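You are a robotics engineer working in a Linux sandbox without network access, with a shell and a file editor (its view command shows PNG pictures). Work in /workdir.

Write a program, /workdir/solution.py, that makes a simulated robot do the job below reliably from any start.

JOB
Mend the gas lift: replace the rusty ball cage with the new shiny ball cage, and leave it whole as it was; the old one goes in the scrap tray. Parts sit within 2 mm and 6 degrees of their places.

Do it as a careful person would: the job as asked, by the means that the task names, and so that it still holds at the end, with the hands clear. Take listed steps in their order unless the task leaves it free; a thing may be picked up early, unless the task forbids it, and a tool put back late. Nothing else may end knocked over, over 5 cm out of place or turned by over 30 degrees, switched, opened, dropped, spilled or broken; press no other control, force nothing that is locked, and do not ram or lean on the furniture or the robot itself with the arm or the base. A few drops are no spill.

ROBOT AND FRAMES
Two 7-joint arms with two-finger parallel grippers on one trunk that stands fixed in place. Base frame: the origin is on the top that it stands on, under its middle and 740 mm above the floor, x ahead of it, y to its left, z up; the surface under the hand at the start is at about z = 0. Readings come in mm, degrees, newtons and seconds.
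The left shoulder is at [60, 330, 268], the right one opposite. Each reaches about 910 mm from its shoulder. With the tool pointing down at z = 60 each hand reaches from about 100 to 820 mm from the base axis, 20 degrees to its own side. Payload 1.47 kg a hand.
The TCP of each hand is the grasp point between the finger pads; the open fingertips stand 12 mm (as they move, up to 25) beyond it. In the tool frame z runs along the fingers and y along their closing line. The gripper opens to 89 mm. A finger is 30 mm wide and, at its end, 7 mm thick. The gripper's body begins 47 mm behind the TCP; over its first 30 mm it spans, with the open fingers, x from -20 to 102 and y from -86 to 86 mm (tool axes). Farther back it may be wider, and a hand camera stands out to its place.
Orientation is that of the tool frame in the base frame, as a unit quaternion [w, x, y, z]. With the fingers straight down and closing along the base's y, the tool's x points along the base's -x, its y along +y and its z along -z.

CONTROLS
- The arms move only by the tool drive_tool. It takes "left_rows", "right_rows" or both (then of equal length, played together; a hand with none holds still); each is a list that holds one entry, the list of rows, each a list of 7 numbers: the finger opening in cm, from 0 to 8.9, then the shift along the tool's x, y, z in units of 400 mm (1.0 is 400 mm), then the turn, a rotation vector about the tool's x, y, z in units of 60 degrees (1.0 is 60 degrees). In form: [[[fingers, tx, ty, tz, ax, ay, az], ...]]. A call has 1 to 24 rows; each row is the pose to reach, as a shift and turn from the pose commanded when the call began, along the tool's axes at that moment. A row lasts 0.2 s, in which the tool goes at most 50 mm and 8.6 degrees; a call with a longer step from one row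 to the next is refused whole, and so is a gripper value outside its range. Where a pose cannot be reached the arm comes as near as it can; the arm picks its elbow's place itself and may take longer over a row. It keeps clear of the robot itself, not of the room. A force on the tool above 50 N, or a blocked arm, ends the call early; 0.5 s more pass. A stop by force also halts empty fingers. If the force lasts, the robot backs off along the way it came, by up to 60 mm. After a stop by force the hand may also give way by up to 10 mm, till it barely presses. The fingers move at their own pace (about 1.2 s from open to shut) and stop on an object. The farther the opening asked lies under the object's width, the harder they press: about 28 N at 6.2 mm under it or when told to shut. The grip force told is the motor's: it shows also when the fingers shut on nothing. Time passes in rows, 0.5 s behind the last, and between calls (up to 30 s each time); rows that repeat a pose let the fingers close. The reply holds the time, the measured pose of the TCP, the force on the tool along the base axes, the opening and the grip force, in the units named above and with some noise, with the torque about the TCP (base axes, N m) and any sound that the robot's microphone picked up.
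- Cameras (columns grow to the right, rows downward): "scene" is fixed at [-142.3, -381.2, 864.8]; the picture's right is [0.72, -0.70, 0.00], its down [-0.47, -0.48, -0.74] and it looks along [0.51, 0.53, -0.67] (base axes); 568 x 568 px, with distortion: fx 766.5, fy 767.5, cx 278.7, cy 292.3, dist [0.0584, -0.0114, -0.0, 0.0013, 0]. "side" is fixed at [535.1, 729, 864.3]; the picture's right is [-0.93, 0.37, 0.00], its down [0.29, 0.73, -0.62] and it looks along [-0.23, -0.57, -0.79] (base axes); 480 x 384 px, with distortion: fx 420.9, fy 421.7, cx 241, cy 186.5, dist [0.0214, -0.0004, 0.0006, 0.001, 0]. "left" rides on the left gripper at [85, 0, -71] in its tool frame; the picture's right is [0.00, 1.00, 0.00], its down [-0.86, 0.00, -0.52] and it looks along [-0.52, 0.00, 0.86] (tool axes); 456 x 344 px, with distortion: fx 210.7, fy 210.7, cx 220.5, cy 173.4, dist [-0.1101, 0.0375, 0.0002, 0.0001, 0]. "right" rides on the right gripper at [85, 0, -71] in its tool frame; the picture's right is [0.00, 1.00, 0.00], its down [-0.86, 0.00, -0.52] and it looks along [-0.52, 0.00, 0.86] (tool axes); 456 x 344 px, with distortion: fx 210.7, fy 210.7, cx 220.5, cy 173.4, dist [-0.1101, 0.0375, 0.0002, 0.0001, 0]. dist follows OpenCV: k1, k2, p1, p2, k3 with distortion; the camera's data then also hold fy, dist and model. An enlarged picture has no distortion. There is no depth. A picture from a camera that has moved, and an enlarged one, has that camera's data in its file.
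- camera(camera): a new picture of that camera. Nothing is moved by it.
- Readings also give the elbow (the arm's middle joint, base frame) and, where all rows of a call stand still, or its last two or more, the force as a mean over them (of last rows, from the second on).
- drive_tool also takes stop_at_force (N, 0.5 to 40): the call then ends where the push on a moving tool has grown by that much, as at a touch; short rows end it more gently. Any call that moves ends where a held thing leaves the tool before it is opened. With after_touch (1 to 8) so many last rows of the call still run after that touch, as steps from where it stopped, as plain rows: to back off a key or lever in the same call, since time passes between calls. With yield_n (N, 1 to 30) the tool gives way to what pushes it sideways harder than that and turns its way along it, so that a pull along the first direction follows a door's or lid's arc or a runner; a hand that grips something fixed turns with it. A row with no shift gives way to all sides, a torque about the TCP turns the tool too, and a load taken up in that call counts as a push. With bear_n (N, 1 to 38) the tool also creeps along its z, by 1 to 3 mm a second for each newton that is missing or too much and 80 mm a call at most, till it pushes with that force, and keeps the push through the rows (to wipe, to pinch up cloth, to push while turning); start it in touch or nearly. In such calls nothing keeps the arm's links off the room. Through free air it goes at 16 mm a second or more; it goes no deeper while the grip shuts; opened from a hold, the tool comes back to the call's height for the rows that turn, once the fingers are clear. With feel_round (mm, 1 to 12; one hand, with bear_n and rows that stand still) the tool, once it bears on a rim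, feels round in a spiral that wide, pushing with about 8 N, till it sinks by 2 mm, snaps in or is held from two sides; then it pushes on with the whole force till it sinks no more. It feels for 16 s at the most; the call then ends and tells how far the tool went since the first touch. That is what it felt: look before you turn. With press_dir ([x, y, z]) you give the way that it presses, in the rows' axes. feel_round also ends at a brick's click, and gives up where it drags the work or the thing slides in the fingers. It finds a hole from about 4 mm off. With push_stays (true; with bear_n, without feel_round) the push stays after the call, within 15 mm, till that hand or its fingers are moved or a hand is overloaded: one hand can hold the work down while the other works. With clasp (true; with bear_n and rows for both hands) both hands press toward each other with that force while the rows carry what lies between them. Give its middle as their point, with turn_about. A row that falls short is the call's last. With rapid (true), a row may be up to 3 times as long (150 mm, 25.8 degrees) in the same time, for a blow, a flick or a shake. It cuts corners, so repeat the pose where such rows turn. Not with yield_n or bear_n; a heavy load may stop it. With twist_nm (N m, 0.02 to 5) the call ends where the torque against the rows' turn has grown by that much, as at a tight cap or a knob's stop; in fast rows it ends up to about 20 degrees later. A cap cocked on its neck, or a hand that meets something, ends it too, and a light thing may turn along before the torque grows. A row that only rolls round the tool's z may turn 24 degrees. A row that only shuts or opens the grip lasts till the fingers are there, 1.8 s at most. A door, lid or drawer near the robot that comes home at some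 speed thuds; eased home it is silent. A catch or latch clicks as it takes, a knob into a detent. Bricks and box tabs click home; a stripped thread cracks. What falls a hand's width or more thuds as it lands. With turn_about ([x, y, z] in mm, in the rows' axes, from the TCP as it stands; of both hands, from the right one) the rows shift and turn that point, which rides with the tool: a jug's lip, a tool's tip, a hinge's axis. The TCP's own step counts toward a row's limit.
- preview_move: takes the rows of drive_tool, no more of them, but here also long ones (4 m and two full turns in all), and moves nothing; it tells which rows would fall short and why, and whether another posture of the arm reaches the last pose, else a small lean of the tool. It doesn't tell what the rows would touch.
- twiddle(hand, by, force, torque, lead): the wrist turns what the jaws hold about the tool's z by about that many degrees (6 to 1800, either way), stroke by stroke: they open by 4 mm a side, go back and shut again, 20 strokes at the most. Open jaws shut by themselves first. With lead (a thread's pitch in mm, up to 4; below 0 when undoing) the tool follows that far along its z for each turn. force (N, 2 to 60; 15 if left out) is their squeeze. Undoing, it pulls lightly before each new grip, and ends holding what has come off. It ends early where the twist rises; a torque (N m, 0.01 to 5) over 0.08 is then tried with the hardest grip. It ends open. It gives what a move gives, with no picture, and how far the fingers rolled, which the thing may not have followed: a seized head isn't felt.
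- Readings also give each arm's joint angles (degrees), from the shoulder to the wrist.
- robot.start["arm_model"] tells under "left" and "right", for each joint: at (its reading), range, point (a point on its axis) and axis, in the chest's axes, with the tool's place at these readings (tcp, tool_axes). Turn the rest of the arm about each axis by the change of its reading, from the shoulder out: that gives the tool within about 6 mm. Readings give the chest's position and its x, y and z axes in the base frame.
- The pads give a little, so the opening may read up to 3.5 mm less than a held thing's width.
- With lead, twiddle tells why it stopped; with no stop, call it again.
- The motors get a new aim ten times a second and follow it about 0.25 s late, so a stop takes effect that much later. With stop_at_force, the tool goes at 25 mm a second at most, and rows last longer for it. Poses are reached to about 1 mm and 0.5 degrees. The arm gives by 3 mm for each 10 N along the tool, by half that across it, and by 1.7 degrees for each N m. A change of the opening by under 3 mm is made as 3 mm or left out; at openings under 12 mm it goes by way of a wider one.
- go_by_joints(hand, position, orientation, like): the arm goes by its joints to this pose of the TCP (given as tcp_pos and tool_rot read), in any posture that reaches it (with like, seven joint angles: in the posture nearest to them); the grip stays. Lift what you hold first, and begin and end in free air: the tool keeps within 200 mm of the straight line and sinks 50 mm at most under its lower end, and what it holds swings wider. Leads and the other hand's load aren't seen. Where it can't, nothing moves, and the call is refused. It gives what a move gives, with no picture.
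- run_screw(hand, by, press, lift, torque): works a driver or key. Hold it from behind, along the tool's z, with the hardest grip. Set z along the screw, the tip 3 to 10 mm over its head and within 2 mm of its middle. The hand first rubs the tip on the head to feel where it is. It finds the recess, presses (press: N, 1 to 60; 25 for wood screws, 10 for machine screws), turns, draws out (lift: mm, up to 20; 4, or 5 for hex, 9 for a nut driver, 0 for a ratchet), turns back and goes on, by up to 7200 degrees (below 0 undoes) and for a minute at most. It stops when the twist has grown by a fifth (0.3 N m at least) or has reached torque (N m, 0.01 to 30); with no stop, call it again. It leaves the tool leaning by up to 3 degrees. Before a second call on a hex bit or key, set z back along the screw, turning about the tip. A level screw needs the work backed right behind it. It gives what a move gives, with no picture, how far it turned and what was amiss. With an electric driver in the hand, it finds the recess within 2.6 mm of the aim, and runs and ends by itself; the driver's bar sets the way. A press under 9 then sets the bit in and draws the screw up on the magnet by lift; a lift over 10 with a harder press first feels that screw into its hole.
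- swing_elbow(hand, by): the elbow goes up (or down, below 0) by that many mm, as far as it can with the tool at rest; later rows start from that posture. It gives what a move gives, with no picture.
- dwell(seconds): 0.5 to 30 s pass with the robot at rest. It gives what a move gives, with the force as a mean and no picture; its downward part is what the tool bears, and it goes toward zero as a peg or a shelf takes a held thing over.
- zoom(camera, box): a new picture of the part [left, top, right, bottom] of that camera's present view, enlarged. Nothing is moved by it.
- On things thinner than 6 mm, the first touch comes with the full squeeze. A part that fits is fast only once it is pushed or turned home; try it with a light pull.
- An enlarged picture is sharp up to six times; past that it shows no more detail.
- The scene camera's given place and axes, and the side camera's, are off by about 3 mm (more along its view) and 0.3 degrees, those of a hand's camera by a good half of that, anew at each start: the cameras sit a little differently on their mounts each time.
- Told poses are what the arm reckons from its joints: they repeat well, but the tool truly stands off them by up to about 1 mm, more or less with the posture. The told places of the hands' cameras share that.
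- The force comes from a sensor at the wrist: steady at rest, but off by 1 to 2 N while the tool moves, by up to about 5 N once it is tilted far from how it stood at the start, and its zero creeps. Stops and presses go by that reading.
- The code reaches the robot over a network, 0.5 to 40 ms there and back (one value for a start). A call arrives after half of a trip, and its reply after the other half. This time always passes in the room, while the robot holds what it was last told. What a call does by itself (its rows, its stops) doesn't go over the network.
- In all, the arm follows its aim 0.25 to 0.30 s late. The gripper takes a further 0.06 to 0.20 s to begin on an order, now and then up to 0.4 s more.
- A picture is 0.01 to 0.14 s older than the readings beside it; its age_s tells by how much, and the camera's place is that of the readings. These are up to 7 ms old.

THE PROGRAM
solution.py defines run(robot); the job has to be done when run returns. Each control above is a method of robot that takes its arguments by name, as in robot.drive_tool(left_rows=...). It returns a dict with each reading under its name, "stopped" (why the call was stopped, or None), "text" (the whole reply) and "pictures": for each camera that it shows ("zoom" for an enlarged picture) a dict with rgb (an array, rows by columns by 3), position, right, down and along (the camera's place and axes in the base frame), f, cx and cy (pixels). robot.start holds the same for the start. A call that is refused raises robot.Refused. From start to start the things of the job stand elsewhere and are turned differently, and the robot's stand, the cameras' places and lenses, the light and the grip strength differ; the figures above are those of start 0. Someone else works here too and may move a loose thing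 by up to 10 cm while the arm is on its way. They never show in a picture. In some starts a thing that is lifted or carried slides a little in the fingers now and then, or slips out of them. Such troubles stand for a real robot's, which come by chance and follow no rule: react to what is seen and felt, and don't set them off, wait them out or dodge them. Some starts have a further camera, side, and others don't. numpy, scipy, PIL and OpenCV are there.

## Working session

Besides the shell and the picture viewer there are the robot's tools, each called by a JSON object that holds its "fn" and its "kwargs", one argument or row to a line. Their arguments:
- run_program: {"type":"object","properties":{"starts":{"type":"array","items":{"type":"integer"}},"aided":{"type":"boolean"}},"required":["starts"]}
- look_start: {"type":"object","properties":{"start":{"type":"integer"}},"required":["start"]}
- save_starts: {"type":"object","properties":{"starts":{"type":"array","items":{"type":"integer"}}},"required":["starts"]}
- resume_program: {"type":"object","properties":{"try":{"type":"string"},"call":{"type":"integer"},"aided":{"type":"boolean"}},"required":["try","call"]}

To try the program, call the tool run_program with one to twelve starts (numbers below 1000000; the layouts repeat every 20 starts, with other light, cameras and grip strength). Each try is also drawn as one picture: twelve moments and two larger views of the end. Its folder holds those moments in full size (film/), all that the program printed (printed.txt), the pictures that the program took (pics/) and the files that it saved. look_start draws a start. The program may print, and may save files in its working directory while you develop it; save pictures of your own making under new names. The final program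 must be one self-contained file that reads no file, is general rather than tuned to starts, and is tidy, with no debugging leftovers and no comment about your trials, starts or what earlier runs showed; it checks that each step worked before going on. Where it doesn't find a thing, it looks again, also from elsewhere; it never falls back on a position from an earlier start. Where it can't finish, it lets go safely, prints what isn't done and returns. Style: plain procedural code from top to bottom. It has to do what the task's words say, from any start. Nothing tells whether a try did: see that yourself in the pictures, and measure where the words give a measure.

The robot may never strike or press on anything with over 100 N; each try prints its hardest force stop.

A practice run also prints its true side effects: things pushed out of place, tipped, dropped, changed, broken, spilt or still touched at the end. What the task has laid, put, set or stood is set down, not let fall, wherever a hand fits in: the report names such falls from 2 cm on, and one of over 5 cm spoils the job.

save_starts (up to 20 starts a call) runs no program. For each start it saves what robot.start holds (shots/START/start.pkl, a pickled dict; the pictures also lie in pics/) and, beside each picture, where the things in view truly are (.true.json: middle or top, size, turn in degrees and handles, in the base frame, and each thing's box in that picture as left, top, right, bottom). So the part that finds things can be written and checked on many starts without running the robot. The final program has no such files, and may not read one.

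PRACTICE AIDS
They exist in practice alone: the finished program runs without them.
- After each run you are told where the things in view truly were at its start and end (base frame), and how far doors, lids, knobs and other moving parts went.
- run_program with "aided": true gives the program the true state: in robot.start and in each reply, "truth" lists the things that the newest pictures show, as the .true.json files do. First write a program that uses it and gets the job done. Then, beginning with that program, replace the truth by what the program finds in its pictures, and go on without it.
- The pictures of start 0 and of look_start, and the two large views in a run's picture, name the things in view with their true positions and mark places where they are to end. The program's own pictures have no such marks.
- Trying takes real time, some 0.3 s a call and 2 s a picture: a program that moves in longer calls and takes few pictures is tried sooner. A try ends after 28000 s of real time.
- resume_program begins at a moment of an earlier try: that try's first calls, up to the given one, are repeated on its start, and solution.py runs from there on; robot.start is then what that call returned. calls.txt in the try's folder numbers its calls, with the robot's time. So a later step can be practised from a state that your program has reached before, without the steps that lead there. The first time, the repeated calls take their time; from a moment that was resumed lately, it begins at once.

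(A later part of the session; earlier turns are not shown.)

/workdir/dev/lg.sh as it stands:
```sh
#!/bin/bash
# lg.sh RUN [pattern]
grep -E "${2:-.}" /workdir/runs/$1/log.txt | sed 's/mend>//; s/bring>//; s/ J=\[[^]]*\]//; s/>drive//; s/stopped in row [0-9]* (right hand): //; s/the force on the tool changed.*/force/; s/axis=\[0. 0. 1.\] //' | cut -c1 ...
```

```bash
cd /workdir; dev/lg.sh 034_start87 . 175 | sed -n '/INJECT drop/,$p' | grep -vE 'pic p|preview' | head -230
```

```text
INJECT drop upper race [430.1  -3.2 242.4]
#190 [200.8] attempt>mount>thread>fly>drive r p=[430.1, -3.1, 242.3] ypr=[-7.5  0.2  0.2] F=[-0.3, -0.3, 0.3] g=34.4/0.0 >> heard: thud
#191 [202.1] attempt>mount>thread>fly>drive r p=[430.1, -3.1, 242.3] ypr=[-7.5  0.2  0.2] F=[-0.1, 0.1, 0.4] g=0.0/22.9
AGAIN the upper race slipped out of the fingers
#192 [203.3] attempt>let_go>set_fingers>drive r p=[430.1, -3.1, 242.3] ypr=[-7.5  0.2  0.2] F=[-0.2, -0.3, 0.4] g=10.1/0.1
#193 [204.6] attempt>let_go>move_z>drive r p=[430.0, -2.9, 282.3] ypr=[-7.5  0.2  0.2] F=[0.0, 0.2, 0.5] g=10.1/0.0
#195 [206.4] attempt>mount>locate>inspect>hover>fly>drive r p=[430.6, -2.9, 152.4] ypr=[-7.5  0.4  0.1] F=[0.0, -0.3, 0.1] g=35.9/0.0
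   FIT p037 upper race guess=[431.72  -2.82   2.5 ] got=[439.2   -2.82 -14.2 ] sharp=0.76 col=0.77
   FIT p037 upper race guess=[432.26  -2.82   7.63] got=[431.6   -2.     5.41] axis=[0.36 0.01 0.93] sharp=0.98 col=0.86
#198 [209.6] attempt>mount>take>take>grip>drag_clear>fly>drive r p=[441.2, -11.4, 153.2] ypr=[-52.7  45.   -0.1] F=[0.1, -0.5, 0.3] g=0.0/23.1
#199 [211.0] attempt>mount>take>take>grip>drag_clear>fly>drive r p=[439.8, -10.9, 73.1] ypr=[-52.7  45.   -0.3] F=[0.1, -0.2, 0.1] g=0.0/23.2
#200 [213.1] attempt>mount>take>take>grip>drag_clear>lower>move_z>drive r p=[440.2, -10.7, 41.9] ypr=[-52.7  45.   -0.1] F=[0.1, -0.5, 0.1] g=0.0/22.6
#201 [215.4] attempt>mount>take>take>grip>drag_clear>lower>move_z>drive r p=[440.7, -10.5, 35.3] ypr=[-52.7  45.   -0.1] F=[0.1, -0.3, 0.4] g=0.0/22.3 STOP force
#202 [216.3] attempt>mount>take>take>grip>drag_clear>move_z>drive r p=[439.9, -11.0, 34.9] ypr=[-52.6  45.1  -0.1] F=[-0.3, 0.4, 1.9] g=0.0/22.4
#203 [218.5] attempt>mount>take>take>grip>drag_clear>drive r p=[465.4, -27.0, 34.7] ypr=[-52.7  45.   -0.1] F=[-0.9, 0.0, 2.9] g=0.0/23.0
#204 [219.6] attempt>mount>take>take>grip>drag_clear>move_z>drive r p=[465.6, -27.3, 64.4] ypr=[-52.7  45.   -0.1] F=[-0.1, -0.5, 0.1] g=0.0/23.1
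AGAIN the upper race lay in a tight place
#205 [220.6] attempt>let_go>set_fingers>drive r p=[465.6, -27.3, 64.3] ypr=[-52.7  45.   -0.1] F=[0.0, -0.4, 0.1] g=10.1/0.0
#206 [221.9] attempt>let_go>move_z>drive r p=[464.7, -27.4, 104.3] ypr=[-52.7  45.   -0.1] F=[0.0, -0.5, 0.0] g=10.1/0.0
#208 [223.1] attempt>mount>locate>inspect>hover>fly>drive r p=[465.1, -28.0, 150.7] ypr=[-52.7  45.   -0.1] F=[0.0, -0.5, 0.2] g=35.9/0.1
#209 [225.5] attempt>mount>locate>inspect>hover>fly>drive r p=[455.7, -18.0, 150.6] ypr=[-7.2 -0.1  0.4] F=[0.3, -0.5, 0.2] g=35.9/0.2
#210 [226.8] attempt>mount>locate>inspect>hover>fly>drive r p=[455.8, -17.9, 65.4] ypr=[-7.2  0.   0.3] F=[-0.2, 0.0, 0.3] g=35.9/0.1
   FIT p038 upper race guess=[455.97 -17.59   0.92] got=[450.36 -22.29   0.73] sharp=0.08 col=0.00
   FIT p038 upper race guess=[456.51 -17.59   6.05] got=[445.14 -20.87  10.9 ] axis=[-0.6   0.13  0.79] sharp=0.11 col=0.00
#213 [228.7] attempt>mount>locate>inspect>hover>fly>drive r p=[455.8, -17.8, 95.8] ypr=[-7.2 -0.1  0.4] F=[0.0, -0.1, 0.2] g=35.9/0.1
   FIT p039 upper race guess=[455.97 -17.59   0.92] got=[474.46 -35.64  -8.46] sharp=0.26 col=0.01
   FIT p039 upper race guess=[456.51 -17.59   6.05] got=[468.22 -33.83   5.5 ] axis=[ 0.36 -0.43  0.83] sharp=0.30 col=0.01
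#216 [233.1] attempt>mount>locate>search>surveys>survey>fly>drive r p=[455.4, -18.2, 197.6] ypr=[-7.3 -0.1  0.4] F=[0.1, -0.1, 0.2] g=88.8/0.2
#217 [235.6] attempt>mount>locate>search>surveys>survey>fly>drive r p=[299.5, -101.7, 369.9] ypr=[ 0.5 25.   0.5] F=[-0.2, -0.1, 0.3] g=88.8/0.0
   FIT p041 upper race guess=[474.   -42.     2.14] got=[473.97 -39.2    1.75] sharp=0.58 col=0.01
   FIT p041 upper race guess=[474.54 -42.     7.27] got=[471.06 -41.35   7.63] axis=[-0.35 -0.21  0.91] sharp=0.63 col=0.01
   FIT p042 upper race guess=[376.   260.     2.14] got=[371.37 252.32  15.72] sharp=0.21 col=0.63
   FIT p042 upper race guess=[376.54 260.     7.27] got=[357.3  224.6   39.03] axis=[-0.28 -0.57  0.77] sharp=0.36 col=0.88
   FIT p043 upper race guess=[346.   272.     2.14] got=[347.9  266.76  10.08] sharp=0.19 col=0.62
   FIT p043 upper race guess=[346.54 272.     7.27] got=[340.15 227.61  41.58] axis=[-0.02 -0.64  0.77] sharp=0.36 col=0.87
   FIT p044 upper race guess=[424.    84.     2.14] got=[425.11  88.61   3.6 ] sharp=0.12 col=0.07
   FIT p044 upper race guess=[424.54  84.     7.27] got=[425.43  77.14   6.68] axis=[-0.2  -0.62  0.76] sharp=0.24 col=0.03
   FIT p045 upper race guess=[ 438.   -124.      2.14] got=[ 439.19 -131.59  -13.56] sharp=1.00 col=0.00
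   FIT p045 upper race guess=[ 438.54 -124.      7.27] got=[ 437.73 -131.37   -9.35] axis=[-0.15  0.05  0.99] sharp=1.00 col=0.00
   FIT p046 upper race guess=[396.    90.     2.14] got=[389.53  89.49  34.39] sharp=0.19 col=0.00
   FIT p046 upper race guess=[396.54  90.     7.27] got=[388.79  88.14  38.27] axis=[-0.15 -0.56  0.81] sharp=0.28 col=0.00
#226 [246.1] attempt>mount>locate>search>surveys>survey>fly>drive r p=[299.0, 128.4, 370.5] ypr=[ 0.4 25.   0.3] F=[0.0, -0.2, 0.2] g=88.8/0.0
   FIT p048 upper race guess=[402.    32.     2.14] got=[398.95  32.51  46.28] sharp=0.28 col=0.31
   FIT p048 upper race guess=[402.54  32.     7.27] got=[407.36  27.42  22.09] axis=[-0.35  0.25  0.9 ] sharp=0.31 col=0.29
   FIT p049 upper race guess=[462.    -2.     2.14] got=[433.62  18.73  39.58] sharp=0.20 col=0.12
   FIT p049 upper race guess=[462.54  -2.     7.27] got=[436.08  17.86  38.08] axis=[0.38 0.67 0.64] sharp=0.40 col=0.05
   FIT p050 upper race guess=[354.   192.     2.14] got=[355.39 174.31  40.64] sharp=0.23 col=0.83
   FIT p050 upper race guess=[354.54 192.     7.27] got=[355.8  174.16  38.76] axis=[-0.3  -0.17  0.94] sharp=0.31 col=0.83
   FIT p051 upper race guess=[ 428.   -142.      2.14] got=[ 439.17 -141.35  -12.66] sharp=0.79 col=0.00
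   FIT p051 upper race guess=[ 428.54 -142.      7.27] got=[ 431.71 -130.78    6.33] axis=[-0.49  0.84  0.25] sharp=0.84 col=0.00
   FIT p052 upper race guess=[476.   -38.     2.14] got=[479.36 -45.72 -13.29] sharp=0.56 col=0.01
   FIT p052 upper race guess=[476.54 -38.     7.27] got=[477.82 -43.75  -7.92] axis=[-0.24 -0.03  0.97] sharp=0.58 col=0.02
   FIT p053 upper race guess=[380.   180.     2.14] got=[395.68 188.81 -15.11] sharp=0.27 col=0.00
   FIT p053 upper race guess=[380.54 180.     7.27] got=[355.93 163.8   42.63] axis=[-0.37 -0.03  0.93] sharp=0.29 col=0.83
#235 [256.1] attempt>mount>locate>search>surveys>survey>fly>drive r p=[389.5, 37.4, 370.5] ypr=[ 0.5 25.1  0.5] F=[0.0, 0.3, 0.2] g=88.8/0.1
   FIT p055 upper race guess=[474.   -38.     2.14] got=[477.2  -42.97 -14.94] sharp=0.55 col=0.03
   FIT p055 upper race guess=[474.54 -38.     7.27] got=[476.23 -41.07 -10.18] axis=[0.14 0.68 0.72] sharp=0.57 col=0.00
   FIT p056 upper race guess=[306.   216.     2.14] got=[322.96 197.99  42.52] sharp=0.23 col=0.83
   FIT p056 upper race guess=[306.54 216.     7.27] got=[317.36 190.69  39.77] axis=[ 0.16 -0.33  0.93] sharp=0.29 col=0.84
   FIT p057 upper race guess=[336.   220.     2.14] got=[338.29 206.34  32.79] sharp=0.21 col=0.61
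   FIT p057 upper race guess=[336.54 220.     7.27] got=[335.21 188.25  46.06] axis=[-0.21 -0.34  0.92] sharp=0.33 col=0.84
   FIT p058 upper race guess=[400.    66.     2.14] got=[400.53  63.57 -15.69] sharp=0.48 col=0.22
   FIT p058 upper race guess=[400.54  66.     7.27] got=[397.07  62.47   9.22] axis=[-0.21  0.46  0.86] sharp=0.50 col=0.19
   FIT p059 upper race guess=[430.    -2.     2.14] got=[435.15  -2.72 -15.48] sharp=0.98 col=0.93
#243 [266.4] attempt>mount>locate>search>inspect>hover>fly>drive r p=[434.4, -3.6, 215.7] ypr=[-82.1   0.4  -0.1] F=[-0.1, -0.3, 0.3] g=35.7/0.0
#244 [267.7] attempt>mount>locate>search>inspect>hover>fly>drive r p=[434.5, -3.9, 152.7] ypr=[-82.1   0.4  -0.1] F=[0.1, -0.4, 0.2] g=35.7/0.0
   FIT p060 upper race guess=[435.15  -2.72 -15.48] got=[430.11  -9.46  -6.92] sharp=0.82 col=0.98
   FIT p060 upper race guess=[435.69  -2.72 -10.35] got=[429.56  -4.67   5.7 ] axis=[ 0.36 -0.01  0.93] sharp=0.96 col=1.00
#247 [271.4] attempt>mount>locate>search>inspect>hover>fly>drive r p=[434.5, -3.9, 152.9] ypr=[-82.1   0.5   0. ] F=[0.1, -0.3, 0.3] g=35.7/0.0
#248 [274.1] attempt>mount>locate>search>inspect>hover>fly>drive r p=[428.5, -5.4, 153.3] ypr=[-7.5  0.   0.3] F=[-0.2, 0.1, 0.0] g=35.7/0.1
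#249 [275.1] attempt>mount>locate>search>inspect>hover>fly>drive r p=[428.6, -5.4, 153.4] ypr=[-7.6  0.   0.3] F=[0.0, -0.1, -0.1] g=35.7/0.1
   FIT p061 upper race guess=[429.11  -4.67   1.31] got=[440.18  -2.74 -15.47] sharp=0.77 col=0.87
   FIT p061 upper race guess=[429.66  -4.67   6.43] got=[431.86  -2.1    5.27] axis=[0.36 0.01 0.93] sharp=0.98 col=1.00
#252 [278.6] attempt>mount>take>take>grip>drag_clear>fly>drive r p=[436.3, -3.8, 152.9] ypr=[-82.4  25.1   0.1] F=[0.0, -0.6, 0.2] g=0.0/22.7
#253 [280.0] attempt>mount>take>take>grip>drag_clear>fly>drive r p=[436.0, -3.6, 73.2] ypr=[-82.3  25.1   0.1] F=[0.0, -0.4, 0.5] g=0.0/22.4
#254 [282.1] attempt>mount>take>take>grip>drag_clear>lower>move_z>drive r p=[436.9, -3.4, 42.9] ypr=[-82.4  25.1   0.1] F=[0.1, -0.4, 0.1] g=0.0/22.6
#255 [284.8] attempt>mount>take>take>grip>drag_clear>lower>move_z>drive r p=[437.1, -3.1, 33.7] ypr=[-82.4  25.1   0.1] F=[0.4, -0.3, 1.1] g=0.0/22.9 STOP force
#256 [285.7] attempt>mount>take>take>grip>drag_clear>move_z>drive r p=[437.0, -3.1, 33.4] ypr=[-82.2  25.1   0.2] F=[-0.6, -0.5, 3.0] g=0.0/22.5
#257 [287.9] attempt>mount>take>take>grip>drag_clear>drive r p=[461.6, -19.3, 32.4] ypr=[-82.4  25.1   0.1] F=[0.1, -0.3, 0.0] g=0.0/22.7
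#258 [289.0] attempt>mount>take>take>grip>drag_clear>move_z>drive r p=[462.1, -19.3, 62.4] ypr=[-82.4  25.1   0.1] F=[0.3, -0.3, 0.1] g=0.0/22.9
AGAIN the upper race lay in a tight place
#259 [290.1] attempt>let_go>set_fingers>drive r p=[462.0, -19.3, 62.4] ypr=[-82.4  25.1   0.1] F=[0.0, -0.2, 0.2] g=10.1/0.0
#260 [291.5] attempt>let_go>move_z>drive r p=[461.9, -19.0, 102.2] ypr=[-82.4  25.1   0.1] F=[0.2, -0.4, -0.1] g=10.1/0.0
#262 [292.7] attempt>mount>locate>inspect>hover>fly>drive r p=[462.2, -19.6, 151.8] ypr=[-82.4  25.    0.2] F=[0.0, -0.4, 0.1] g=35.9/0.1
#263 [295.4] attempt>mount>locate>inspect>hover>fly>drive r p=[456.7, -18.4, 151.4] ypr=[-7.5  0.   0. ] F=[-0.1, -0.7, 0.2] g=35.9/0.0
#264 [296.8] attempt>mount>locate>inspect>hover>fly>drive r p=[457.2, -18.2, 64.6] ypr=[-7.5  0.   0. ] F=[0.0, -0.1, 0.0] g=35.9/0.0
   FIT p062 upper race guess=[456.92 -18.67   0.84] got=[450.54 -21.41   4.91] sharp=0.11 col=0.00
   FIT p062 upper race guess=[457.47 -18.67   5.97] got=[450.66 -19.97   6.93] axis=[-0.42  0.01  0.91] sharp=0.11 col=0.00
#267 [298.7] attempt>mount>locate>inspect>hover>fly>drive r p=[457.1, -18.4, 94.9] ypr=[-7.5  0.   0. ] F=[0.2, -0.3, 0.3] g=35.9/0.0
   FIT p063 upper race guess=[456.92 -18.67   0.84] got=[476.23 -35.93 -10.64] sharp=0.28 col=0.01
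   FIT p063 upper race guess=[457.47 -18.67   5.97] got=[461.17 -33.03  13.7 ] axis=[0.41 0.18 0.89] sharp=0.26 col=0.02
#270 [302.8] attempt>mount>locate>search>surveys>survey>fly>drive r p=[456.8, -18.3, 180.8] ypr=[-7.5 -0.1  0. ] F=[0.1, -0.1, -0.1] g=88.8/0.0
#271 [305.3] attempt>mount>locate>search>surveys>survey>fly>drive r p=[299.5, -99.4, 370.2] ypr=[-0.2 24.8 -0.2] F=[0.0, -0.3, 0.1] g=88.8/0.1
   FIT p065 upper race guess=[474.   -42.     2.14] got=[466.81 -41.76  17.61] sharp=0.59 col=0.02
   FIT p065 upper race guess=[474.54 -42.     7.27] got=[463.97 -43.65  22.82] axis=[-0.38 -0.23  0.9 ] sharp=0.66 col=0.02
   FIT p066 upper race guess=[374.   262.     2.14] got=[371.83 245.6   18.33] sharp=0.23 col=0.61
   FIT p066 upper race guess=[374.54 262.     7.27] got=[357.32 223.67  38.79] axis=[-0.34 -0.55  0.76] sharp=0.35 col=0.87
   FIT p067 upper race guess=[342.   268.     2.14] got=[349.96 229.21  33.68] sharp=0.43 col=0.93
   FIT p067 upper race guess=[342.54 268.     7.27] got=[339.84 224.92  43.88] axis=[ 0.08 -0.66  0.75] sharp=0.35 col=0.87
   FIT p068 upper race guess=[420.    82.     2.14] got=[397.95  83.03  23.66] sharp=0.26 col=0.02
   FIT p068 upper race guess=[420.54  82.     7.27] got=[387.    60.96  52.4 ] axis=[-0.26 -0.4   0.88] sharp=0.42 col=0.04
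   FIT p069 upper race guess=[ 436.   -140.      2.14] got=[ 438.8  -131.74  -12.39] sharp=0.99 col=0.00
   FIT p069 upper race guess=[ 436.54 -140.      7.27] got=[ 437.77 -131.54   -9.3 ] axis=[-0.14  0.03  0.99] sharp=0.99 col=0.00
   FIT p070 upper race guess=[434.    -8.     2.14] got=[440.14   2.14 -14.36] sharp=0.89 col=0.83
#280 [315.9] attempt>mount>locate>search>inspect>hover>fly>fly>drive r p=[369.4, -48.4, 370.0] ypr=[-86.1   0.   -0.2] F=[0.0, -0.4, 0.2] g=36.3/0.1
#281 [318.9] attempt>mount>locate>search>inspect>hover>fly>drive r p=[439.3, 2.2, 192.6] ypr=[-172.5    0.1    0. ] F=[0.2, -0.3, 0.3] g=36.3/0.1
#282 [320.2] attempt>mount>locate>search>inspect>hover>fly>drive r p=[440.1, 2.0, 109.5] ypr=[-172.5    0.1    0. ] F=[0.0, -0.3, 0.1] g=36.3/0.1
   FIT p071 upper race guess=[440.14   2.14 -14.36] got=[418.01 -10.35 -40.15] sharp=0.13 col=0.43
   FIT p071 upper race guess=[440.68   2.14  -9.24] got=[424.45  -4.3  -10.01] axis=[-0.39  0.01  0.92] sharp=0.48 col=0.77
#285 [325.0] attempt>mount>locate>search>surveys>survey>fly>fly>drive r p=[439.9, 2.2, 212.3] ypr=[-172.5    0.1    0. ] F=[0.0, -0.2, 0.1] g=88.8/0.1
#286 [327.9] attempt>mount>locate>search>surveys>survey>fly>fly>drive r p=[369.4, 66.8, 250.2] ypr=[-86.2  -0.    0.2] F=[0.2, -0.2, 0.3] g=88.8/0.0
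#287 [331.1] attempt>mount>locate>search>surveys>survey>fly>drive r p=[299.1, 130.3, 369.6] ypr=[ 0.2 24.8  0.2] F=[0.0, -0.4, 0.1] g=88.8/0.0
   FIT p073 upper race guess=[402.    32.     2.14] got=[398.53  32.7   48.49] sharp=0.26 col=0.32
   FIT p073 upper race guess=[402.54  32.     7.27] got=[406.33  30.83  22.94] axis=[-0.87  0.48  0.14] sharp=0.37 col=0.47
   FIT p074 upper race guess=[464.    -2.     2.14] got=[433.96  16.81  38.6 ] sharp=0.22 col=0.12
   FIT p074 upper race guess=[464.54  -2.     7.27] got=[435.99  16.17  38.7 ] axis=[0.39 0.65 0.65] sharp=0.40 col=0.07
   FIT p075 upper race guess=[ 428.   -142.      2.14] got=[ 438.82 -142.07  -12.66] sharp=0.75 col=0.00
   FIT p075 upper race guess=[ 428.54 -142.      7.27] got=[ 437.   -139.57   -8.18] axis=[-0.46  0.85  0.27] sharp=0.81 col=0.00
   FIT p076 upper race guess=[476.   -40.     2.14] got=[460.94 -33.99  24.59] sharp=0.59 col=0.01
   FIT p076 upper race guess=[476.54 -40.     7.27] got=[469.04 -40.08   8.23] axis=[-0.5   0.01  0.87] sharp=0.58 col=0.01
   FIT p077 upper race guess=[370.   186.     2.14] got=[346.37 165.99  49.41] sharp=0.40 col=1.00
   FIT p077 upper race guess=[370.54 186.     7.27] got=[354.4  172.15  19.45] axis=[0.15 0.8  0.58] sharp=0.23 col=0.79
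   FIT p078 upper race guess=[342.   188.     2.14] got=[338.96 166.    44.79] sharp=0.31 col=0.84
   FIT p078 upper race guess=[342.54 188.     7.27] got=[343.42 165.87  53.94] axis=[ 0.7  -0.01  0.72] sharp=0.35 col=0.81
#296 [343.2] attempt>mount>locate>search>inspect>hover>fly>drive r p=[437.1, -139.5, 218.9] ypr=[-61.8  -0.1   0.2] F=[-0.2, 0.2, 0.1] g=42.0/0.0
#297 [344.9] attempt>mount>locate>search>inspect>hover>fly>drive r p=[437.1, -139.2, 82.9] ypr=[-61.7  -0.1   0.1] F=[0.0, 0.0, 0.4] g=42.0/0.0
   FIT p079 upper race guess=[ 437.57 -140.63  -18.85] got=[ 433.06 -139.12   -3.39] sharp=0.96 col=0.00
   FIT p079 upper race guess=[ 438.12 -140.63  -13.72] got=[ 432.67 -138.03   -1.35] axis=[-0.13  0.26  0.96] sharp=0.91 col=0.00
#300 [349.5] attempt>mount>locate>search>surveys>survey>fly>drive r p=[436.9, -139.1, 218.2] ypr=[-61.8  -0.1  -0.2] F=[0.0, -0.1, -0.1] g=88.4/0.1
#301 [352.0] attempt>mount>locate>search>surveys>survey>fly>drive r p=[389.3, 40.8, 369.7] ypr=[-0.  25.1 -0.1] F=[0.0, -0.2, 0.2] g=88.4/0.1
   FIT p081 upper race guess=[474.   -38.     2.14] got=[470.16 -42.15   5.11] sharp=0.55 col=0.02
   FIT p081 upper race guess=[474.54 -38.     7.27] got=[475.56 -43.04 -10.14] axis=[-0.56 -0.41  0.72] sharp=0.57 col=0.00
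   FIT p082 upper race guess=[306.   214.     2.14] got=[321.62 195.9   42.75] sharp=0.23 col=0.82
   FIT p082 upper race guess=[306.54 214.     7.27] got=[317.29 190.61  37.45] axis=[ 0.25 -0.35  0.9 ] sharp=0.29 col=0.84
   FIT p083 upper race guess=[334.   220.     2.14] got=[338.8  204.85  32.37] sharp=0.21 col=0.61
   FIT p083 upper race guess=[334.54 220.     7.27] got=[333.34 195.89  36.61] axis=[-0.05 -0.39  0.92] sharp=0.30 col=0.83
   FIT p084 upper race guess=[400.    66.     2.14] got=[400.27  59.26   1.73] sharp=0.51 col=0.22
   FIT p084 upper race guess=[400.54  66.     7.27] got=[409.01  56.44 -10.44] axis=[0.81 0.02 0.58] sharp=0.43 col=0.18
   FIT p085 upper race guess=[432.    -4.     2.14] got=[436.58  -4.32 -15.46] sharp=0.99 col=0.94
#309 [362.1] attempt>mount>locate>search>inspect>hover>fly>drive r p=[436.5, -3.5, 215.1] ypr=[-82.5   0.2   0.1] F=[-0.3, 0.0, 0.4] g=36.3/0.1
#310 [363.5] attempt>mount>locate>search>inspect>hover>fly>drive r p=[436.3, -4.9, 152.8] ypr=[-82.3   0.2   0.1] F=[-0.1, -0.1, 0.1] g=36.3/0.1
   FIT p086 upper race guess=[436.58  -4.32 -15.46] got=[431.11  -9.13  -3.83] sharp=0.84 col=0.96
   FIT p086 upper race guess=[437.13  -4.32 -10.33] got=[430.76  -5.43   5.71] axis=[0.34 0.   0.94] sharp=0.96 col=1.00
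#313 [368.9] attempt>mount>locate>search>inspect>hover>fly>drive r p=[430.5, -5.4, 153.0] ypr=[-7.5 -0.1  0.2] F=[-0.2, -0.2, 0.0] g=36.3/0.0
#314 [369.8] attempt>mount>locate>search>inspect>hover>fly>drive r p=[430.5, -5.3, 153.1] ypr=[-7.6 -0.1  0.2] F=[-0.1, -0.2, -0.3] g=36.3/0.1
   FIT p087 upper race guess=[430.33  -5.43   1.46] got=[441.11  -3.69 -15.34] sharp=0.76 col=0.89
   FIT p087 upper race guess=[430.87  -5.43   6.59] got=[432.64  -2.94   5.86] axis=[0.35 0.   0.94] sharp=0.99 col=1.00
#317 [373.4] attempt>mount>take>take>grip>drag_clear>fly>drive r p=[437.6, -3.7, 152.9] ypr=[-82.5  24.8  -0.3] F=[-0.3, 0.0, -0.2] g=0.0/20.1
#318 [374.7] attempt>mount>take>take>grip>drag_clear>fly>drive r p=[437.4, -3.4, 73.6] ypr=[-82.4  24.8  -0.2] F=[-0.1, -0.2, 0.3] g=0.0/20.0
#319 [376.9] attempt>mount>take>take>grip>drag_clear>lower>move_z>drive r p=[437.6, -3.6, 42.2] ypr=[-82.4  24.8  -0.2] F=[-0.1, -0.2, 0.2] g=0.0/20.7
#320 [379.7] attempt>mount>take>take>grip>drag_clear>lower>move_z>drive r p=[438.2, -3.4, 33.9] ypr=[-82.4  24.8  -0.1] F=[0.1, -0.4, 1.3] g=0.0/20.4 STOP force
#321 [380.6] attempt>mount>take>take>grip>drag_clear>move_z>drive r p=[438.3, -3.4, 33.6] ypr=[-82.4  24.8  -0.1] F=[-0.3, -0.7, 2.7] g=0.0/20.7
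#322 [382.6] attempt>mount>take>take>grip>drag_clear>drive r p=[462.8, -19.6, 32.0] ypr=[-82.4  24.8  -0.1] F=[0.0, -0.2, 0.0] g=0.0/21.0
#323 [383.7] attempt>mount>take>take>grip>drag_clear>move_z>drive r p=[463.3, -19.7, 62.6] ypr=[-82.4  24.8  -0.1] F=[-0.2, -0.2, -0.2] g=0.0/20.9
AGAIN the upper race lay in a tight place
#324 [384.9] attempt>let_go>set_fingers>drive r p=[463.3, -19.7, 62.5] ypr=[-82.4  24.8  -0.1] F=[-0.2, -0.1, -0.1] g=10.1/0.0
#325 [386.2] attempt>let_go>move_z>drive r p=[463.3, -19.2, 102.3] ypr=[-82.4  24.8  -0.1] F=[0.0, -0.4, -0.2] g=10.1/0.0
#327 [387.4] attempt>mount>locate>inspect>hover>fly>drive r p=[463.2, -19.6, 151.3] ypr=[-82.3  24.8   0.1] F=[0.0, -0.1, -0.2] g=35.9/0.0
#328 [390.2] attempt>mount>locate>inspect>hover>fly>drive r p=[458.3, -19.3, 151.2] ypr=[-7.5 -0.2 -0.2] F=[-0.2, -0.1, -0.1] g=35.9/0.1
#329 [391.5] attempt>mount>locate>inspect>hover>fly>drive r p=[458.0, -18.7, 65.5] ypr=[-7.6 -0.2 -0.2] F=[0.2, -0.2, 0.2] g=35.9/0.1
   FIT p088 upper race guess=[457.94 -19.09   1.58] got=[452.52 -21.88   5.63] sharp=0.12 col=0.00
   FIT p088 upper race guess=[458.49 -19.09   6.7 ] got=[452.6  -20.01   7.34] axis=[-0.34 -0.13  0.93] sharp=0.11 col=0.00
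#332 [393.4] attempt>mount>locate>inspect>hover>fly>drive r p=[457.5, -18.9, 95.7] ypr=[-7.7 -0.2 -0.1] F=[0.0, -0.5, -0.3] g=35.9/0.1
   FIT p089 upper race guess=[457.94 -19.09   1.58] got=[474.   -35.67  -7.83] sharp=0.24 col=0.02
   FIT p089 upper race guess=[458.49 -19.09   6.7 ] got=[465.8  -34.02   5.99] axis=[0.46 0.2  0.86] sharp=0.27 col=0.01
#335 [397.4] attempt>mount>locate>search>surveys>survey>fly>drive r p=[458.1, -19.4, 180.5] ypr=[-7.5  0.2  0.1] F=[-0.4, -0.3, 0.1] g=88.8/0.1
#336 [400.0] attempt>mount>locate>search>surveys>survey>fly>drive r p=[299.8, -99.6, 369.3] ypr=[ 0.1 25.1 -0.1] F=[-0.3, -0.4, 0.2] g=88.8/0.1
   FIT p091 upper race guess=[  16.   -336.      2.14] got=[  11.71 -315.8    20.38] sharp=0.16 col=0.96
   FIT p091 upper race guess=[  16.54 -336.      7.27] got=[  15.64 -308.35   34.98] axis=[ 0.47 -0.47  0.75] sharp=0.22 col=0.98
   FIT p092 upper race guess=[474.   -42.     2.14] got=[467.43 -41.27  16.01] sharp=0.62 col=0.02
   FIT p092 upper race guess=[474.54 -42.     7.27] got=[471.05 -41.02   7.23] axis=[-0.22 -0.4   0.89] sharp=0.62 col=0.01
   FIT p093 upper race guess=[  98.   -298.      2.14] got=[  82.32 -290.32  -11.98] sharp=0.58 col=0.93
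   FIT p093 upper race guess=[  98.54 -298.      7.27] got=[  93.58 -276.29   20.69] axis=[0.09 0.96 0.27] sharp=0.48 col=0.92
   FIT p094 upper race guess=[376.   258.     2.14] got=[370.33 242.81  22.98] sharp=0.23 col=0.61
   FIT p094 upper race guess=[376.54 258.     7.27] got=[357.76 225.43  36.91] axis=[-0.29 -0.56  0.78] sharp=0.35 col=0.87
   FIT p095 upper race guess=[346.   272.     2.14] got=[349.42 273.13   1.1 ] sharp=0.21 col=0.62
   FIT p095 upper race guess=[346.54 272.     7.27] got=[332.43 233.13  38.4 ] axis=[-0.1  -0.66  0.74] sharp=0.30 col=0.57
   FIT p096 upper race guess=[422.    82.     2.14] got=[433.6   85.32   3.04] sharp=0.14 col=0.02
   FIT p096 upper race guess=[422.54  82.     7.27] got=[426.96  75.77   6.77] axis=[-0.3  -0.7   0.65] sharp=0.26 col=0.00
#361 [409.8] attempt>mount>locate>search>surveys>survey>fly>drive r p=[300.0, 130.6, 369.2] ypr=[ 0.1 25.  -0.1] F=[-0.1, -0.6, 0.0] g=88.8/0.1
   FIT p098 upper race guess=[402.    32.     2.14] got=[398.2   32.4   48.46] sharp=0.30 col=0.29
   FIT p098 upper race guess=[402.54  32.     7.27] got=[406.46  31.72  23.17] axis=[-0.84  0.53  0.13] sharp=0.36 col=0.48
   FIT p099 upper race guess=[462.    -2.     2.14] got=[432.57  17.43  40.96] sharp=0.19 col=0.12
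   FIT p099 upper race guess=[462.54  -2.     7.27] got=[436.42  15.67  36.81] axis=[0.4  0.66 0.64] sharp=0.39 col=0.08
   FIT p100 upper race guess=[ 426.   -140.      2.14] got=[ 439.1  -141.72  -12.71] sharp=0.76 col=0.00
   FIT p100 upper race guess=[ 426.54 -140.      7.27] got=[ 431.42 -130.59    6.97] axis=[-0.49  0.84  0.24] sharp=0.82 col=0.00
   FIT p101 upper race guess=[354.   190.     2.14] got=[339.72 165.91  41.81] sharp=0.32 col=0.82
   FIT p101 upper race guess=[354.54 190.     7.27] got=[356.28 173.2   37.37] axis=[-0.31 -0.17  0.93] sharp=0.30 col=0.83
   FIT p102 upper race guess=[476.   -38.     2.14] got=[470.99 -41.08   3.41] sharp=0.57 col=0.02
   FIT p102 upper race guess=[476.54 -38.     7.27] got=[472.25 -40.85   3.27] axis=[-0.69 -0.17  0.71] sharp=0.54 col=0.00
   FIT p103 upper race guess=[400.   152.     2.14] got=[382.77 154.07  31.48] sharp=0.32 col=0.00
   FIT p103 upper race guess=[400.54 152.     7.27] got=[381.03 153.64  36.82] axis=[-0.08 -0.36  0.93] sharp=0.36 col=0.00
#370 [420.3] attempt>mount>locate>search>surveys>survey>fly>drive r p=[390.2, 39.8, 369.6] ypr=[ 0.1 25.   0. ] F=[-0.4, 0.0, 0.1] g=88.8/0.0
   FIT p105 upper race guess=[476.   -40.     2.14] got=[476.49 -44.2  -14.94] sharp=0.52 col=0.01
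   FIT p105 upper race guess=[476.54 -40.     7.27] got=[475.4  -42.46  -9.88] axis=[-0.57 -0.41  0.71] sharp=0.57 col=0.00
   FIT p106 upper race guess=[326.   224.     2.14] got=[335.59 207.89  31.53] sharp=0.21 col=0.61
   FIT p106 upper race guess=[326.54 224.     7.27] got=[331.73 197.54  36.29] axis=[-0.05 -0.41  0.91] sharp=0.30 col=0.83
   FIT p107 upper race guess=[302.   208.     2.14] got=[324.23 183.29  33.71] sharp=0.32 col=0.83
   FIT p107 upper race guess=[302.54 208.     7.27] got=[317.86 186.56  40.88] axis=[ 0.14 -0.28  0.95] sharp=0.31 col=0.84
   FIT p108 upper race guess=[ 438.   -124.      2.14] got=[ 434.1  -135.99   -7.91] sharp=1.00 col=0.00
   FIT p108 upper race guess=[ 438.54 -124.      7.27] got=[ 432.03 -132.08    3.28] axis=[ 0.01 -0.18  0.98] sharp=0.99 col=0.00
   FIT p109 upper race guess=[400.    66.     2.14] got=[399.73  60.08   1.47] sharp=0.50 col=0.23
   FIT p109 upper race guess=[400.54  66.     7.27] got=[394.41  56.93  54.49] axis=[0.48 0.17 0.86] sharp=0.52 col=0.26
   FIT p110 upper race guess=[434.    -6.     2.14] got=[437.56  -5.02 -15.42] sharp=1.00 col=0.93
#379 [432.4] attempt>mount>locate>search>inspect>hover>fly>fly>drive r p=[414.3, 17.5, 369.7] ypr=[-86.2   0.1   0.1] F=[-0.2, 0.1, -0.1] g=36.3/0.0
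#380 [435.4] attempt>mount>locate>search>inspect>hover>fly>drive r p=[437.2, -5.2, 223.7] ypr=[-172.4   -0.3   -0. ] F=[-0.3, -0.2, 0.3] g=36.3/0.2
#381 [436.9] attempt>mount>locate>search>inspect>hover>fly>drive r p=[436.7, -5.0, 109.3] ypr=[-172.3   -0.1   -0. ] F=[-0.2, -0.1, 0.1] g=36.3/0.2
   FIT p111 upper race guess=[437.56  -5.02 -15.42] got=[409.7   -8.99 -43.97] sharp=0.48 col=0.71
   FIT p111 upper race guess=[438.11  -5.02 -10.3 ] got=[428.5   -4.86   5.3 ] axis=[0.38 0.05 0.92] sharp=0.99 col=1.00
#384 [441.0] attempt>mount>locate>search>inspect>hover>fly>fly>drive r p=[437.4, -4.8, 192.6] ypr=[-172.4    0.     0. ] F=[-0.2, -0.3, -0.1] g=36.3/0.0
#385 [444.0] attempt>mount>locate>search>inspect>hover>fly>fly>drive r p=[433.6, -5.0, 249.6] ypr=[-89.8   0.2   0. ] F=[-0.3, 0.4, 0.1] g=36.3/0.1
#386 [446.9] attempt>mount>locate>search>inspect>hover>fly>drive r p=[428.6, -4.6, 152.1] ypr=[-7.5  0.1 -0.2] F=[-0.1, 0.0, 0.2] g=36.3/0.0
   FIT p112 upper race guess=[428.03  -4.93   0.53] got=[429.87  -4.99  -1.42] sharp=0.21 col=0.44
   FIT p112 upper race guess=[428.57  -4.93   5.66] got=[433.96  -3.83   5.4 ] axis=[0.33 0.01 0.94] sharp=0.99 col=1.00
#389 [448.7] attempt>mount>locate>search>inspect>hover>fly>drive r p=[434.0, -3.8, 152.1] ypr=[-7.6  0.1 -0.2] F=[-0.3, -0.3, -0.2] g=36.3/0.0
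   FIT p113 upper race guess=[433.55  -3.83   1.31] got=[441.84  -5.26 -15.37] sharp=0.77 col=0.94
   FIT p113 upper race guess=[434.09  -3.83   6.44] got=[433.67  -4.15   5.59] axis=[0.33 0.   0.94] sharp=0.99 col=1.00
#392 [452.2] attempt>mount>take>take>grip>drag_clear>fly>drive r p=[438.6, -4.9, 152.6] ypr=[-82.5  24.9   0.2] F=[-0.1, -0.4, 0.0] g=0.0/20.4
#393 [453.6] attempt>mount>take>take>grip>drag_clear>fly>drive r p=[439.0, -4.7, 72.4] ypr=[-82.5  24.9  -0. ] F=[-0.2, -0.3, 0.1] g=0.0/20.3
#394 [455.7] attempt>mount>take>take>grip>drag_clear>lower>move_z>drive r p=[438.5, -4.9, 41.5] ypr=[-82.5  24.9  -0. ] F=[-0.2, -0.2, -0.2] g=0.0/20.4
#395 [458.5] attempt>mount>take>take>grip>drag_clear>lower>move_z>drive r p=[439.2, -5.1, 33.3] ypr=[-82.5  24.9  -0. ] F=[0.1, -0.6, 0.8] g=0.0/20.2 STOP force
#396 [459.4] attempt>mount>take>take>grip>drag_clear>move_z>drive r p=[439.2, -4.7, 33.1] ypr=[-82.5  24.8   0.1] F=[0.8, -1.6, 2.0] g=0.0/20.3
#397 [461.4] attempt>mount>take>take>grip>drag_clear>drive r p=[463.9, -21.2, 31.6] ypr=[-82.5  24.9  -0. ] F=[-0.3, -0.1, 0.0] g=0.0/20.5
#398 [462.5] attempt>mount>take>take>grip>drag_clear>move_z>drive r p=[463.7, -21.1, 61.7] ypr=[-82.5  24.9   0.2] F=[-0.3, 0.0, -0.1] g=0.0/19.9
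AGAIN the upper race lay in a tight place
#399 [463.7] attempt>let_go>set_fingers>drive r p=[463.7, -21.1, 61.6] ypr=[-82.5  24.9  -0. ] F=[-0.1, -0.1, -0.1] g=10.1/0.0
#400 [465.0] attempt>let_go>move_z>drive r p=[463.6, -21.3, 102.0] ypr=[-82.5  25.    0.1] F=[-0.4, -0.4, -0.3] g=10.1/0.0
#402 [466.2] attempt>mount>locate>inspect>hover>fly>drive r p=[463.6, -21.1, 151.1] ypr=[-82.5  24.9   0.2] F=[-0.1, -0.2, -0.2] g=35.9/0.1
#403 [469.0] attempt>mount>locate>inspect>hover>fly>drive r p=[459.1, -20.4, 150.9] ypr=[-7.5 -0.1  0.2] F=[-0.1, -0.1, 0.0] g=35.9/0.1
#404 [470.3] attempt>mount>locate>inspect>hover>fly>drive r p=[458.0, -20.4, 65.0] ypr=[-7.5  0.   0.1] F=[-0.1, 0.2, -0.2] g=35.9/0.0
```

```bash
cd /workdir; dev/lg.sh 034_start99 . 215 | sed -n '/INJECT drop/,$p' | grep -vE 'pic p' | head -70
```

```text
INJECT drop shiny cage [259.5 175.2 242. ]
#177 [198.8] attempt>mount>thread>fly>drive r p=[259.2, 175.0, 240.9] ypr=[-7.5  0.   0. ] F=[-0.5, -0.1, 0.1] g=32.0/0.0
#178 [199.9] attempt>mount>thread>fly>drive r p=[259.2, 174.9, 240.9] ypr=[-7.5 -0.  -0.1] F=[-0.6, -0.2, 0.1] g=0.0/21.5
AGAIN the shiny cage slipped out of the fingers
#179 [201.1] attempt>let_go>set_fingers>drive r p=[259.2, 174.9, 240.8] ypr=[-7.5 -0.  -0.1] F=[-0.5, -0.4, 0.2] g=9.9/0.1
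#180 [202.3] attempt>let_go>move_z>drive r p=[259.3, 174.7, 281.6] ypr=[-7.5  0.   0. ] F=[-0.7, -0.3, -0.3] g=9.9/0.1
#182 [203.5] attempt>mount>locate>inspect>hover>fly>drive r p=[260.0, 175.0, 224.5] ypr=[-7.5 -0.  -0.1] F=[-0.9, -0.1, 0.2] g=34.0/0.1
   FIT p035 shiny cage guess=[258.88 174.66  50.9 ] got=[253.01 176.94  52.84] sharp=0.16 col=0.00
   FIT p035 shiny cage guess=[259.94 174.66  54.11] got=[254.11 176.92  52.21] axis=[0.09 0.26 0.96] sharp=0.17 col=0.00
#185 [205.3] attempt>mount>locate>inspect>hover>fly>drive r p=[260.0, 175.0, 224.4] ypr=[-7.5  0.   0. ] F=[-0.8, -0.1, 0.4] g=34.0/0.0
   FIT p036 shiny cage guess=[258.88 174.66  50.9 ] got=[245.46 177.44  39.96] sharp=0.20 col=0.00
   FIT p036 shiny cage guess=[259.94 174.66  54.11] got=[236.21 186.8   66.9 ] axis=[-0.87  0.49  0.05] sharp=0.16 col=0.00
#188 [210.8] attempt>mount>locate>search>surveys>survey>fly>drive r p=[300.1, -100.3, 370.1] ypr=[ 0. 25.  0.] F=[-0.5, -0.3, -0.1] g=88.8/0.0
   FIT p038 shiny cage guess=[200.   156.     4.74] got=[201.17 154.58   7.07] sharp=0.99 col=1.00
#192 [214.8] attempt>mount>locate>search>inspect>hover>fly>drive r p=[201.5, 155.5, 181.8] ypr=[-7.5  0.1 -0. ] F=[-0.7, 0.0, -0.2] g=33.7/0.1
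#193 [216.1] attempt>mount>locate>search>inspect>hover>fly>drive r p=[202.4, 154.9, 108.9] ypr=[-7.5  0.1 -0. ] F=[-0.5, 0.0, 0.0] g=33.7/0.0
   FIT p039 shiny cage guess=[201.17 154.58   7.07] got=[201.77 157.6    4.05] sharp=1.00 col=0.98
#196 [217.6] attempt>mount>locate>search>inspect>hover>fly>drive r p=[203.3, 157.4, 109.4] ypr=[-7.5  0.1 -0. ] F=[-0.7, -0.3, -0.1] g=33.7/0.1
   FIT p040 shiny cage guess=[201.77 157.6    4.05] got=[201.82 157.52   4.45] sharp=1.00 col=1.00
#198   preview right hand would fall short: row 1, 2 (row 1: the arm would meet the other arm; short by 37.0 mm and 6.0 degrees; another posture of the arm reaches the last pose)
#199   preview right hand would fall short: row 1, 2 (row 1: the arm would meet the other arm; short by 55.0 mm and 27.0 degrees; another posture of the arm reaches the last pose)
#200   preview right hand would fall short: row 1, 2 (row 1: the arm would meet the other arm; short by 55.0 mm and 37.0 degrees; another posture of the arm reaches the last pose)
#202 [219.5] attempt>mount>take>take>grip>drag_clear>fly>drive r p=[202.5, 158.3, 192.1] ypr=[-7.5  0.1 -0. ] F=[-0.7, -0.2, -0.1] g=0.0/23.0
#203 [220.5] attempt>mount>take>take>grip>drag_clear>fly>drive r p=[202.6, 158.4, 192.1] ypr=[-14.7   0.1  -0. ] F=[-0.3, -0.2, 0.0] g=0.0/22.1
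AGAIN the hand was held up on its way
#204 [221.6] attempt>let_go>set_fingers>drive r p=[202.6, 158.4, 192.1] ypr=[-14.7   0.1  -0. ] F=[-0.4, -0.1, -0.1] g=9.9/0.1
#205 [223.0] attempt>let_go>move_z>drive r p=[202.4, 157.5, 232.4] ypr=[-14.7   0.1  -0. ] F=[-0.4, 0.0, -0.4] g=9.9/0.1
#207 [224.9] attempt>mount>locate>inspect>hover>fly>drive r p=[201.6, 156.3, 110.2] ypr=[22.5 -0.  -0.4] F=[-0.4, -0.3, 0.2] g=34.0/0.0
#208 [225.8] attempt>mount>locate>inspect>hover>fly>drive r p=[201.7, 156.2, 110.4] ypr=[22.4  0.  -0.2] F=[-0.6, -0.1, -0.1] g=34.0/0.1
   FIT p041 shiny cage guess=[201.82 157.52   4.45] got=[201.67 155.74   4.15] sharp=1.00 col=0.99
#210   preview right hand would fall short: row 1, 2 (row 1: the arm would meet the other arm; short by 12.0 mm and 6.0 degrees; another posture of the arm reaches the last pose)
#211   preview right hand would fall short: row 1, 2 (row 1: the arm would meet the other arm; short by 41.0 mm and 34.0 degrees; another posture of the arm reaches the last pose)
#212   preview right hand would fall short: row 1, 2 (row 1: the arm would meet the other arm; short by 47.0 mm and 47.0 degrees; another posture of the arm reaches the last pose)
#213   preview right hand would fall short: row 1, 2 (row 1: the arm would meet the other arm; short by 56.0 mm and 83.0 degrees; another posture of the arm reaches the last pose)
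#215 [227.8] attempt>mount>take>take>grip>drag_clear>fly>drive r p=[201.3, 156.3, 191.7] ypr=[22.4  0.  -0.2] F=[-0.8, -0.2, -0.2] g=0.0/22.7
#216 [231.7] attempt>mount>take>take>grip>drag_clear>fly>drive r p=[202.0, 158.4, 191.8] ypr=[-97.5  24.7   0. ] F=[-0.3, 0.1, 0.1] g=0.0/22.6
#217 [233.5] attempt>mount>take>take>grip>drag_clear>fly>drive r p=[201.7, 157.5, 67.2] ypr=[-97.4  24.7   0. ] F=[-0.4, -0.5, 0.4] g=0.0/23.3
#218 [235.6] attempt>mount>take>take>grip>drag_clear>lower>move_z>drive r p=[202.2, 158.0, 37.1] ypr=[-97.4  24.8  -0. ] F=[-0.6, -0.3, 0.2] g=0.0/22.8
#219 [237.0] attempt>mount>take>take>grip>drag_clear>lower>move_z>drive r p=[202.1, 158.1, 34.4] ypr=[-97.4  24.8  -0. ] F=[-0.5, 0.0, 1.2] g=0.0/23.0 STOP force
#220 [237.9] attempt>mount>take>take>grip>drag_clear>move_z>drive r p=[202.2, 158.2, 34.3] ypr=[-97.4  24.8  -0. ] F=[-0.6, -0.7, 3.3] g=0.0/22.9
#221 [240.1] attempt>mount>take>take>grip>drag_clear>drive r p=[174.7, 145.7, 32.6] ypr=[-97.4  24.8  -0. ] F=[-0.8, 0.0, -0.1] g=0.0/22.7
#222 [241.3] attempt>mount>take>take>grip>drag_clear>move_z>drive r p=[174.7, 145.5, 63.2] ypr=[-97.5  24.8   0.1] F=[-0.6, -0.4, 0.1] g=0.0/22.4
AGAIN the shiny cage lay in a tight place
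#223 [242.4] attempt>let_go>set_fingers>drive r p=[174.7, 145.5, 63.2] ypr=[-97.5  24.8   0.1] F=[-0.7, -0.4, 0.0] g=9.9/0.1
#224 [243.6] attempt>let_go>move_z>drive r p=[174.7, 145.2, 102.9] ypr=[-97.4  24.8  -0. ] F=[-0.8, -0.6, -0.1] g=9.9/0.1
#225   preview right hand would fall short: row 1, 2 (row 1: the arm would meet the other arm; short by 51.0 mm and 49.0 degrees; another posture of the arm reaches the last pose)
#226   preview right hand would fall short: row 1, 2 (row 1: the arm would meet the other arm; short by 53.0 mm and 42.0 degrees; another posture of the arm reaches the last pose)
#227   preview right hand would fall short: row 1, 2 (row 1: the arm would meet the other arm; short by 50.0 mm and 54.0 degrees; another posture of the arm reaches the last pose)
#228   preview right hand would fall short: row 1, 2 (row 1: the arm would meet the other arm; short by 48.0 mm and 32.0 degrees; another posture of the arm reaches the last pose)
#230 [244.7] attempt>mount>locate>inspect>hover>fly>drive r p=[174.4, 146.1, 112.1] ypr=[-97.4  24.8  -0. ] F=[-0.7, -0.2, 0.3] g=34.0/0.1
#231 [248.7] attempt>mount>locate>inspect>hover>fly>drive r p=[173.8, 142.5, 112.1] ypr=[22.6 -0.2  0.1] F=[-0.4, -0.5, 0.5] g=34.0/0.1
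#232 [249.9] attempt>mount>locate>inspect>hover>fly>drive r p=[173.9, 142.4, 63.2] ypr=[22.4 -0.1 -0. ] F=[-0.3, -0.2, 0.2] g=34.0/0.1
   FIT p042 shiny cage guess=[174.26 142.71   4.15] got=[188.21 152.43 -10.6 ] sharp=0.34 col=0.38
   FIT p042 shiny cage guess=[175.33 142.71   7.36] got=[176.56 147.37   7.78] axis=[0.37 0.18 0.91] sharp=0.55 col=0.46
#235 [251.8] attempt>mount>locate>inspect>hover>fly>drive r p=[173.6, 142.2, 109.3] ypr=[22.4 -0.2 -0. ] F=[-0.6, -0.2, -0.1] g=34.0/0.1
#236 [253.4] attempt>mount>locate>inspect>hover>fly>drive r p=[173.9, 142.5, 110.0] ypr=[-7.7 -0.1 -0.1] F=[-0.9, -0.2, 0.6] g=34.0/0.0
#237 [254.4] attempt>mount>locate>inspect>hover>fly>drive r p=[174.0, 142.8, 94.0] ypr=[-7.6 -0.1 -0.1] F=[-0.8, -0.4, 0.4] g=34.0/0.2
   FIT p043 shiny cage guess=[174.26 142.71   4.15] got=[186.43 150.87   3.85] sharp=1.00 col=0.99
#239   preview right hand would fall short: row 1, 2 (row 1: the arm would meet the other arm; short by 28.0 mm and 4.0 degrees; another posture of the arm reaches the last pose)
#241 [255.9] attempt>mount>locate>inspect>hover>fly>drive r p=[173.8, 142.0, 109.7] ypr=[-7.6 -0.1 -0.1] F=[-0.7, -0.1, -0.1] g=34.0/0.2
#242 [257.0] attempt>mount>locate>inspect>hover>fly>drive r p=[186.5, 150.7, 109.9] ypr=[ 7.3 -0.1 -0.1] F=[-0.5, 0.0, 0.2] g=34.0/0.1
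#243 [258.2] attempt>mount>locate>inspect>hover>fly>drive r p=[185.8, 150.3, 63.1] ypr=[ 7.3 -0.1 -0.1] F=[-0.4, -0.4, 0.2] g=34.0/0.0
   FIT p044 shiny cage guess=[186.43 150.87   3.85] got=[185.99 150.16   4.53] sharp=1.00 col=1.00
#246 [259.4] attempt>mount>take>take>grip>set_fingers>drive r p=[185.8, 150.3, 63.2] ypr=[ 7.3 -0.1 -0.1] F=[-0.6, -0.3, 0.3] g=34.0/0.3
#247 [260.3] attempt>mount>take>take>grip>fly>drive r p=[186.3, 149.9, 53.7] ypr=[ 7.3 -0.1 -0.1] F=[-0.2, -0.2, 0.4] g=34.0/0.0
#248 [262.3] attempt>mount>take>take>grip>lower>move_z>drive r p=[186.2, 149.9, 27.5] ypr=[ 7.3 -0.1 -0.1] F=[-0.8, -0.1, 0.2] g=34.0/0.1
#249 [263.8] attempt>mount>take>take>grip>lower>move_z>drive r p=[186.3, 150.0, 24.9] ypr=[ 7.3 -0.1 -0.1] F=[-0.3, -0.2, 0.9] g=34.0/0.1 STOP force
#250 [265.2] attempt>mount>take>take>grip>set_fingers>drive r p=[186.3, 150.3, 25.4] ypr=[ 7.5 -0.1 -0. ] F=[-0.9, 0.2, 1.9] g=22.8/27.3
#251 [266.9] attempt>mount>take>take>move_z>drive r p=[186.0, 149.9, 48.4] ypr=[ 7.3 -0.1 -0.1] F=[-0.8, -0.2, 0.1] g=22.8/28.1
   FIT p045 shiny cage guess=[185.69 149.72  27.53] got=[187.08 150.16  26.58] axis=[-0.02 -0.    1.  ] sharp=0.98 col=0.99
```

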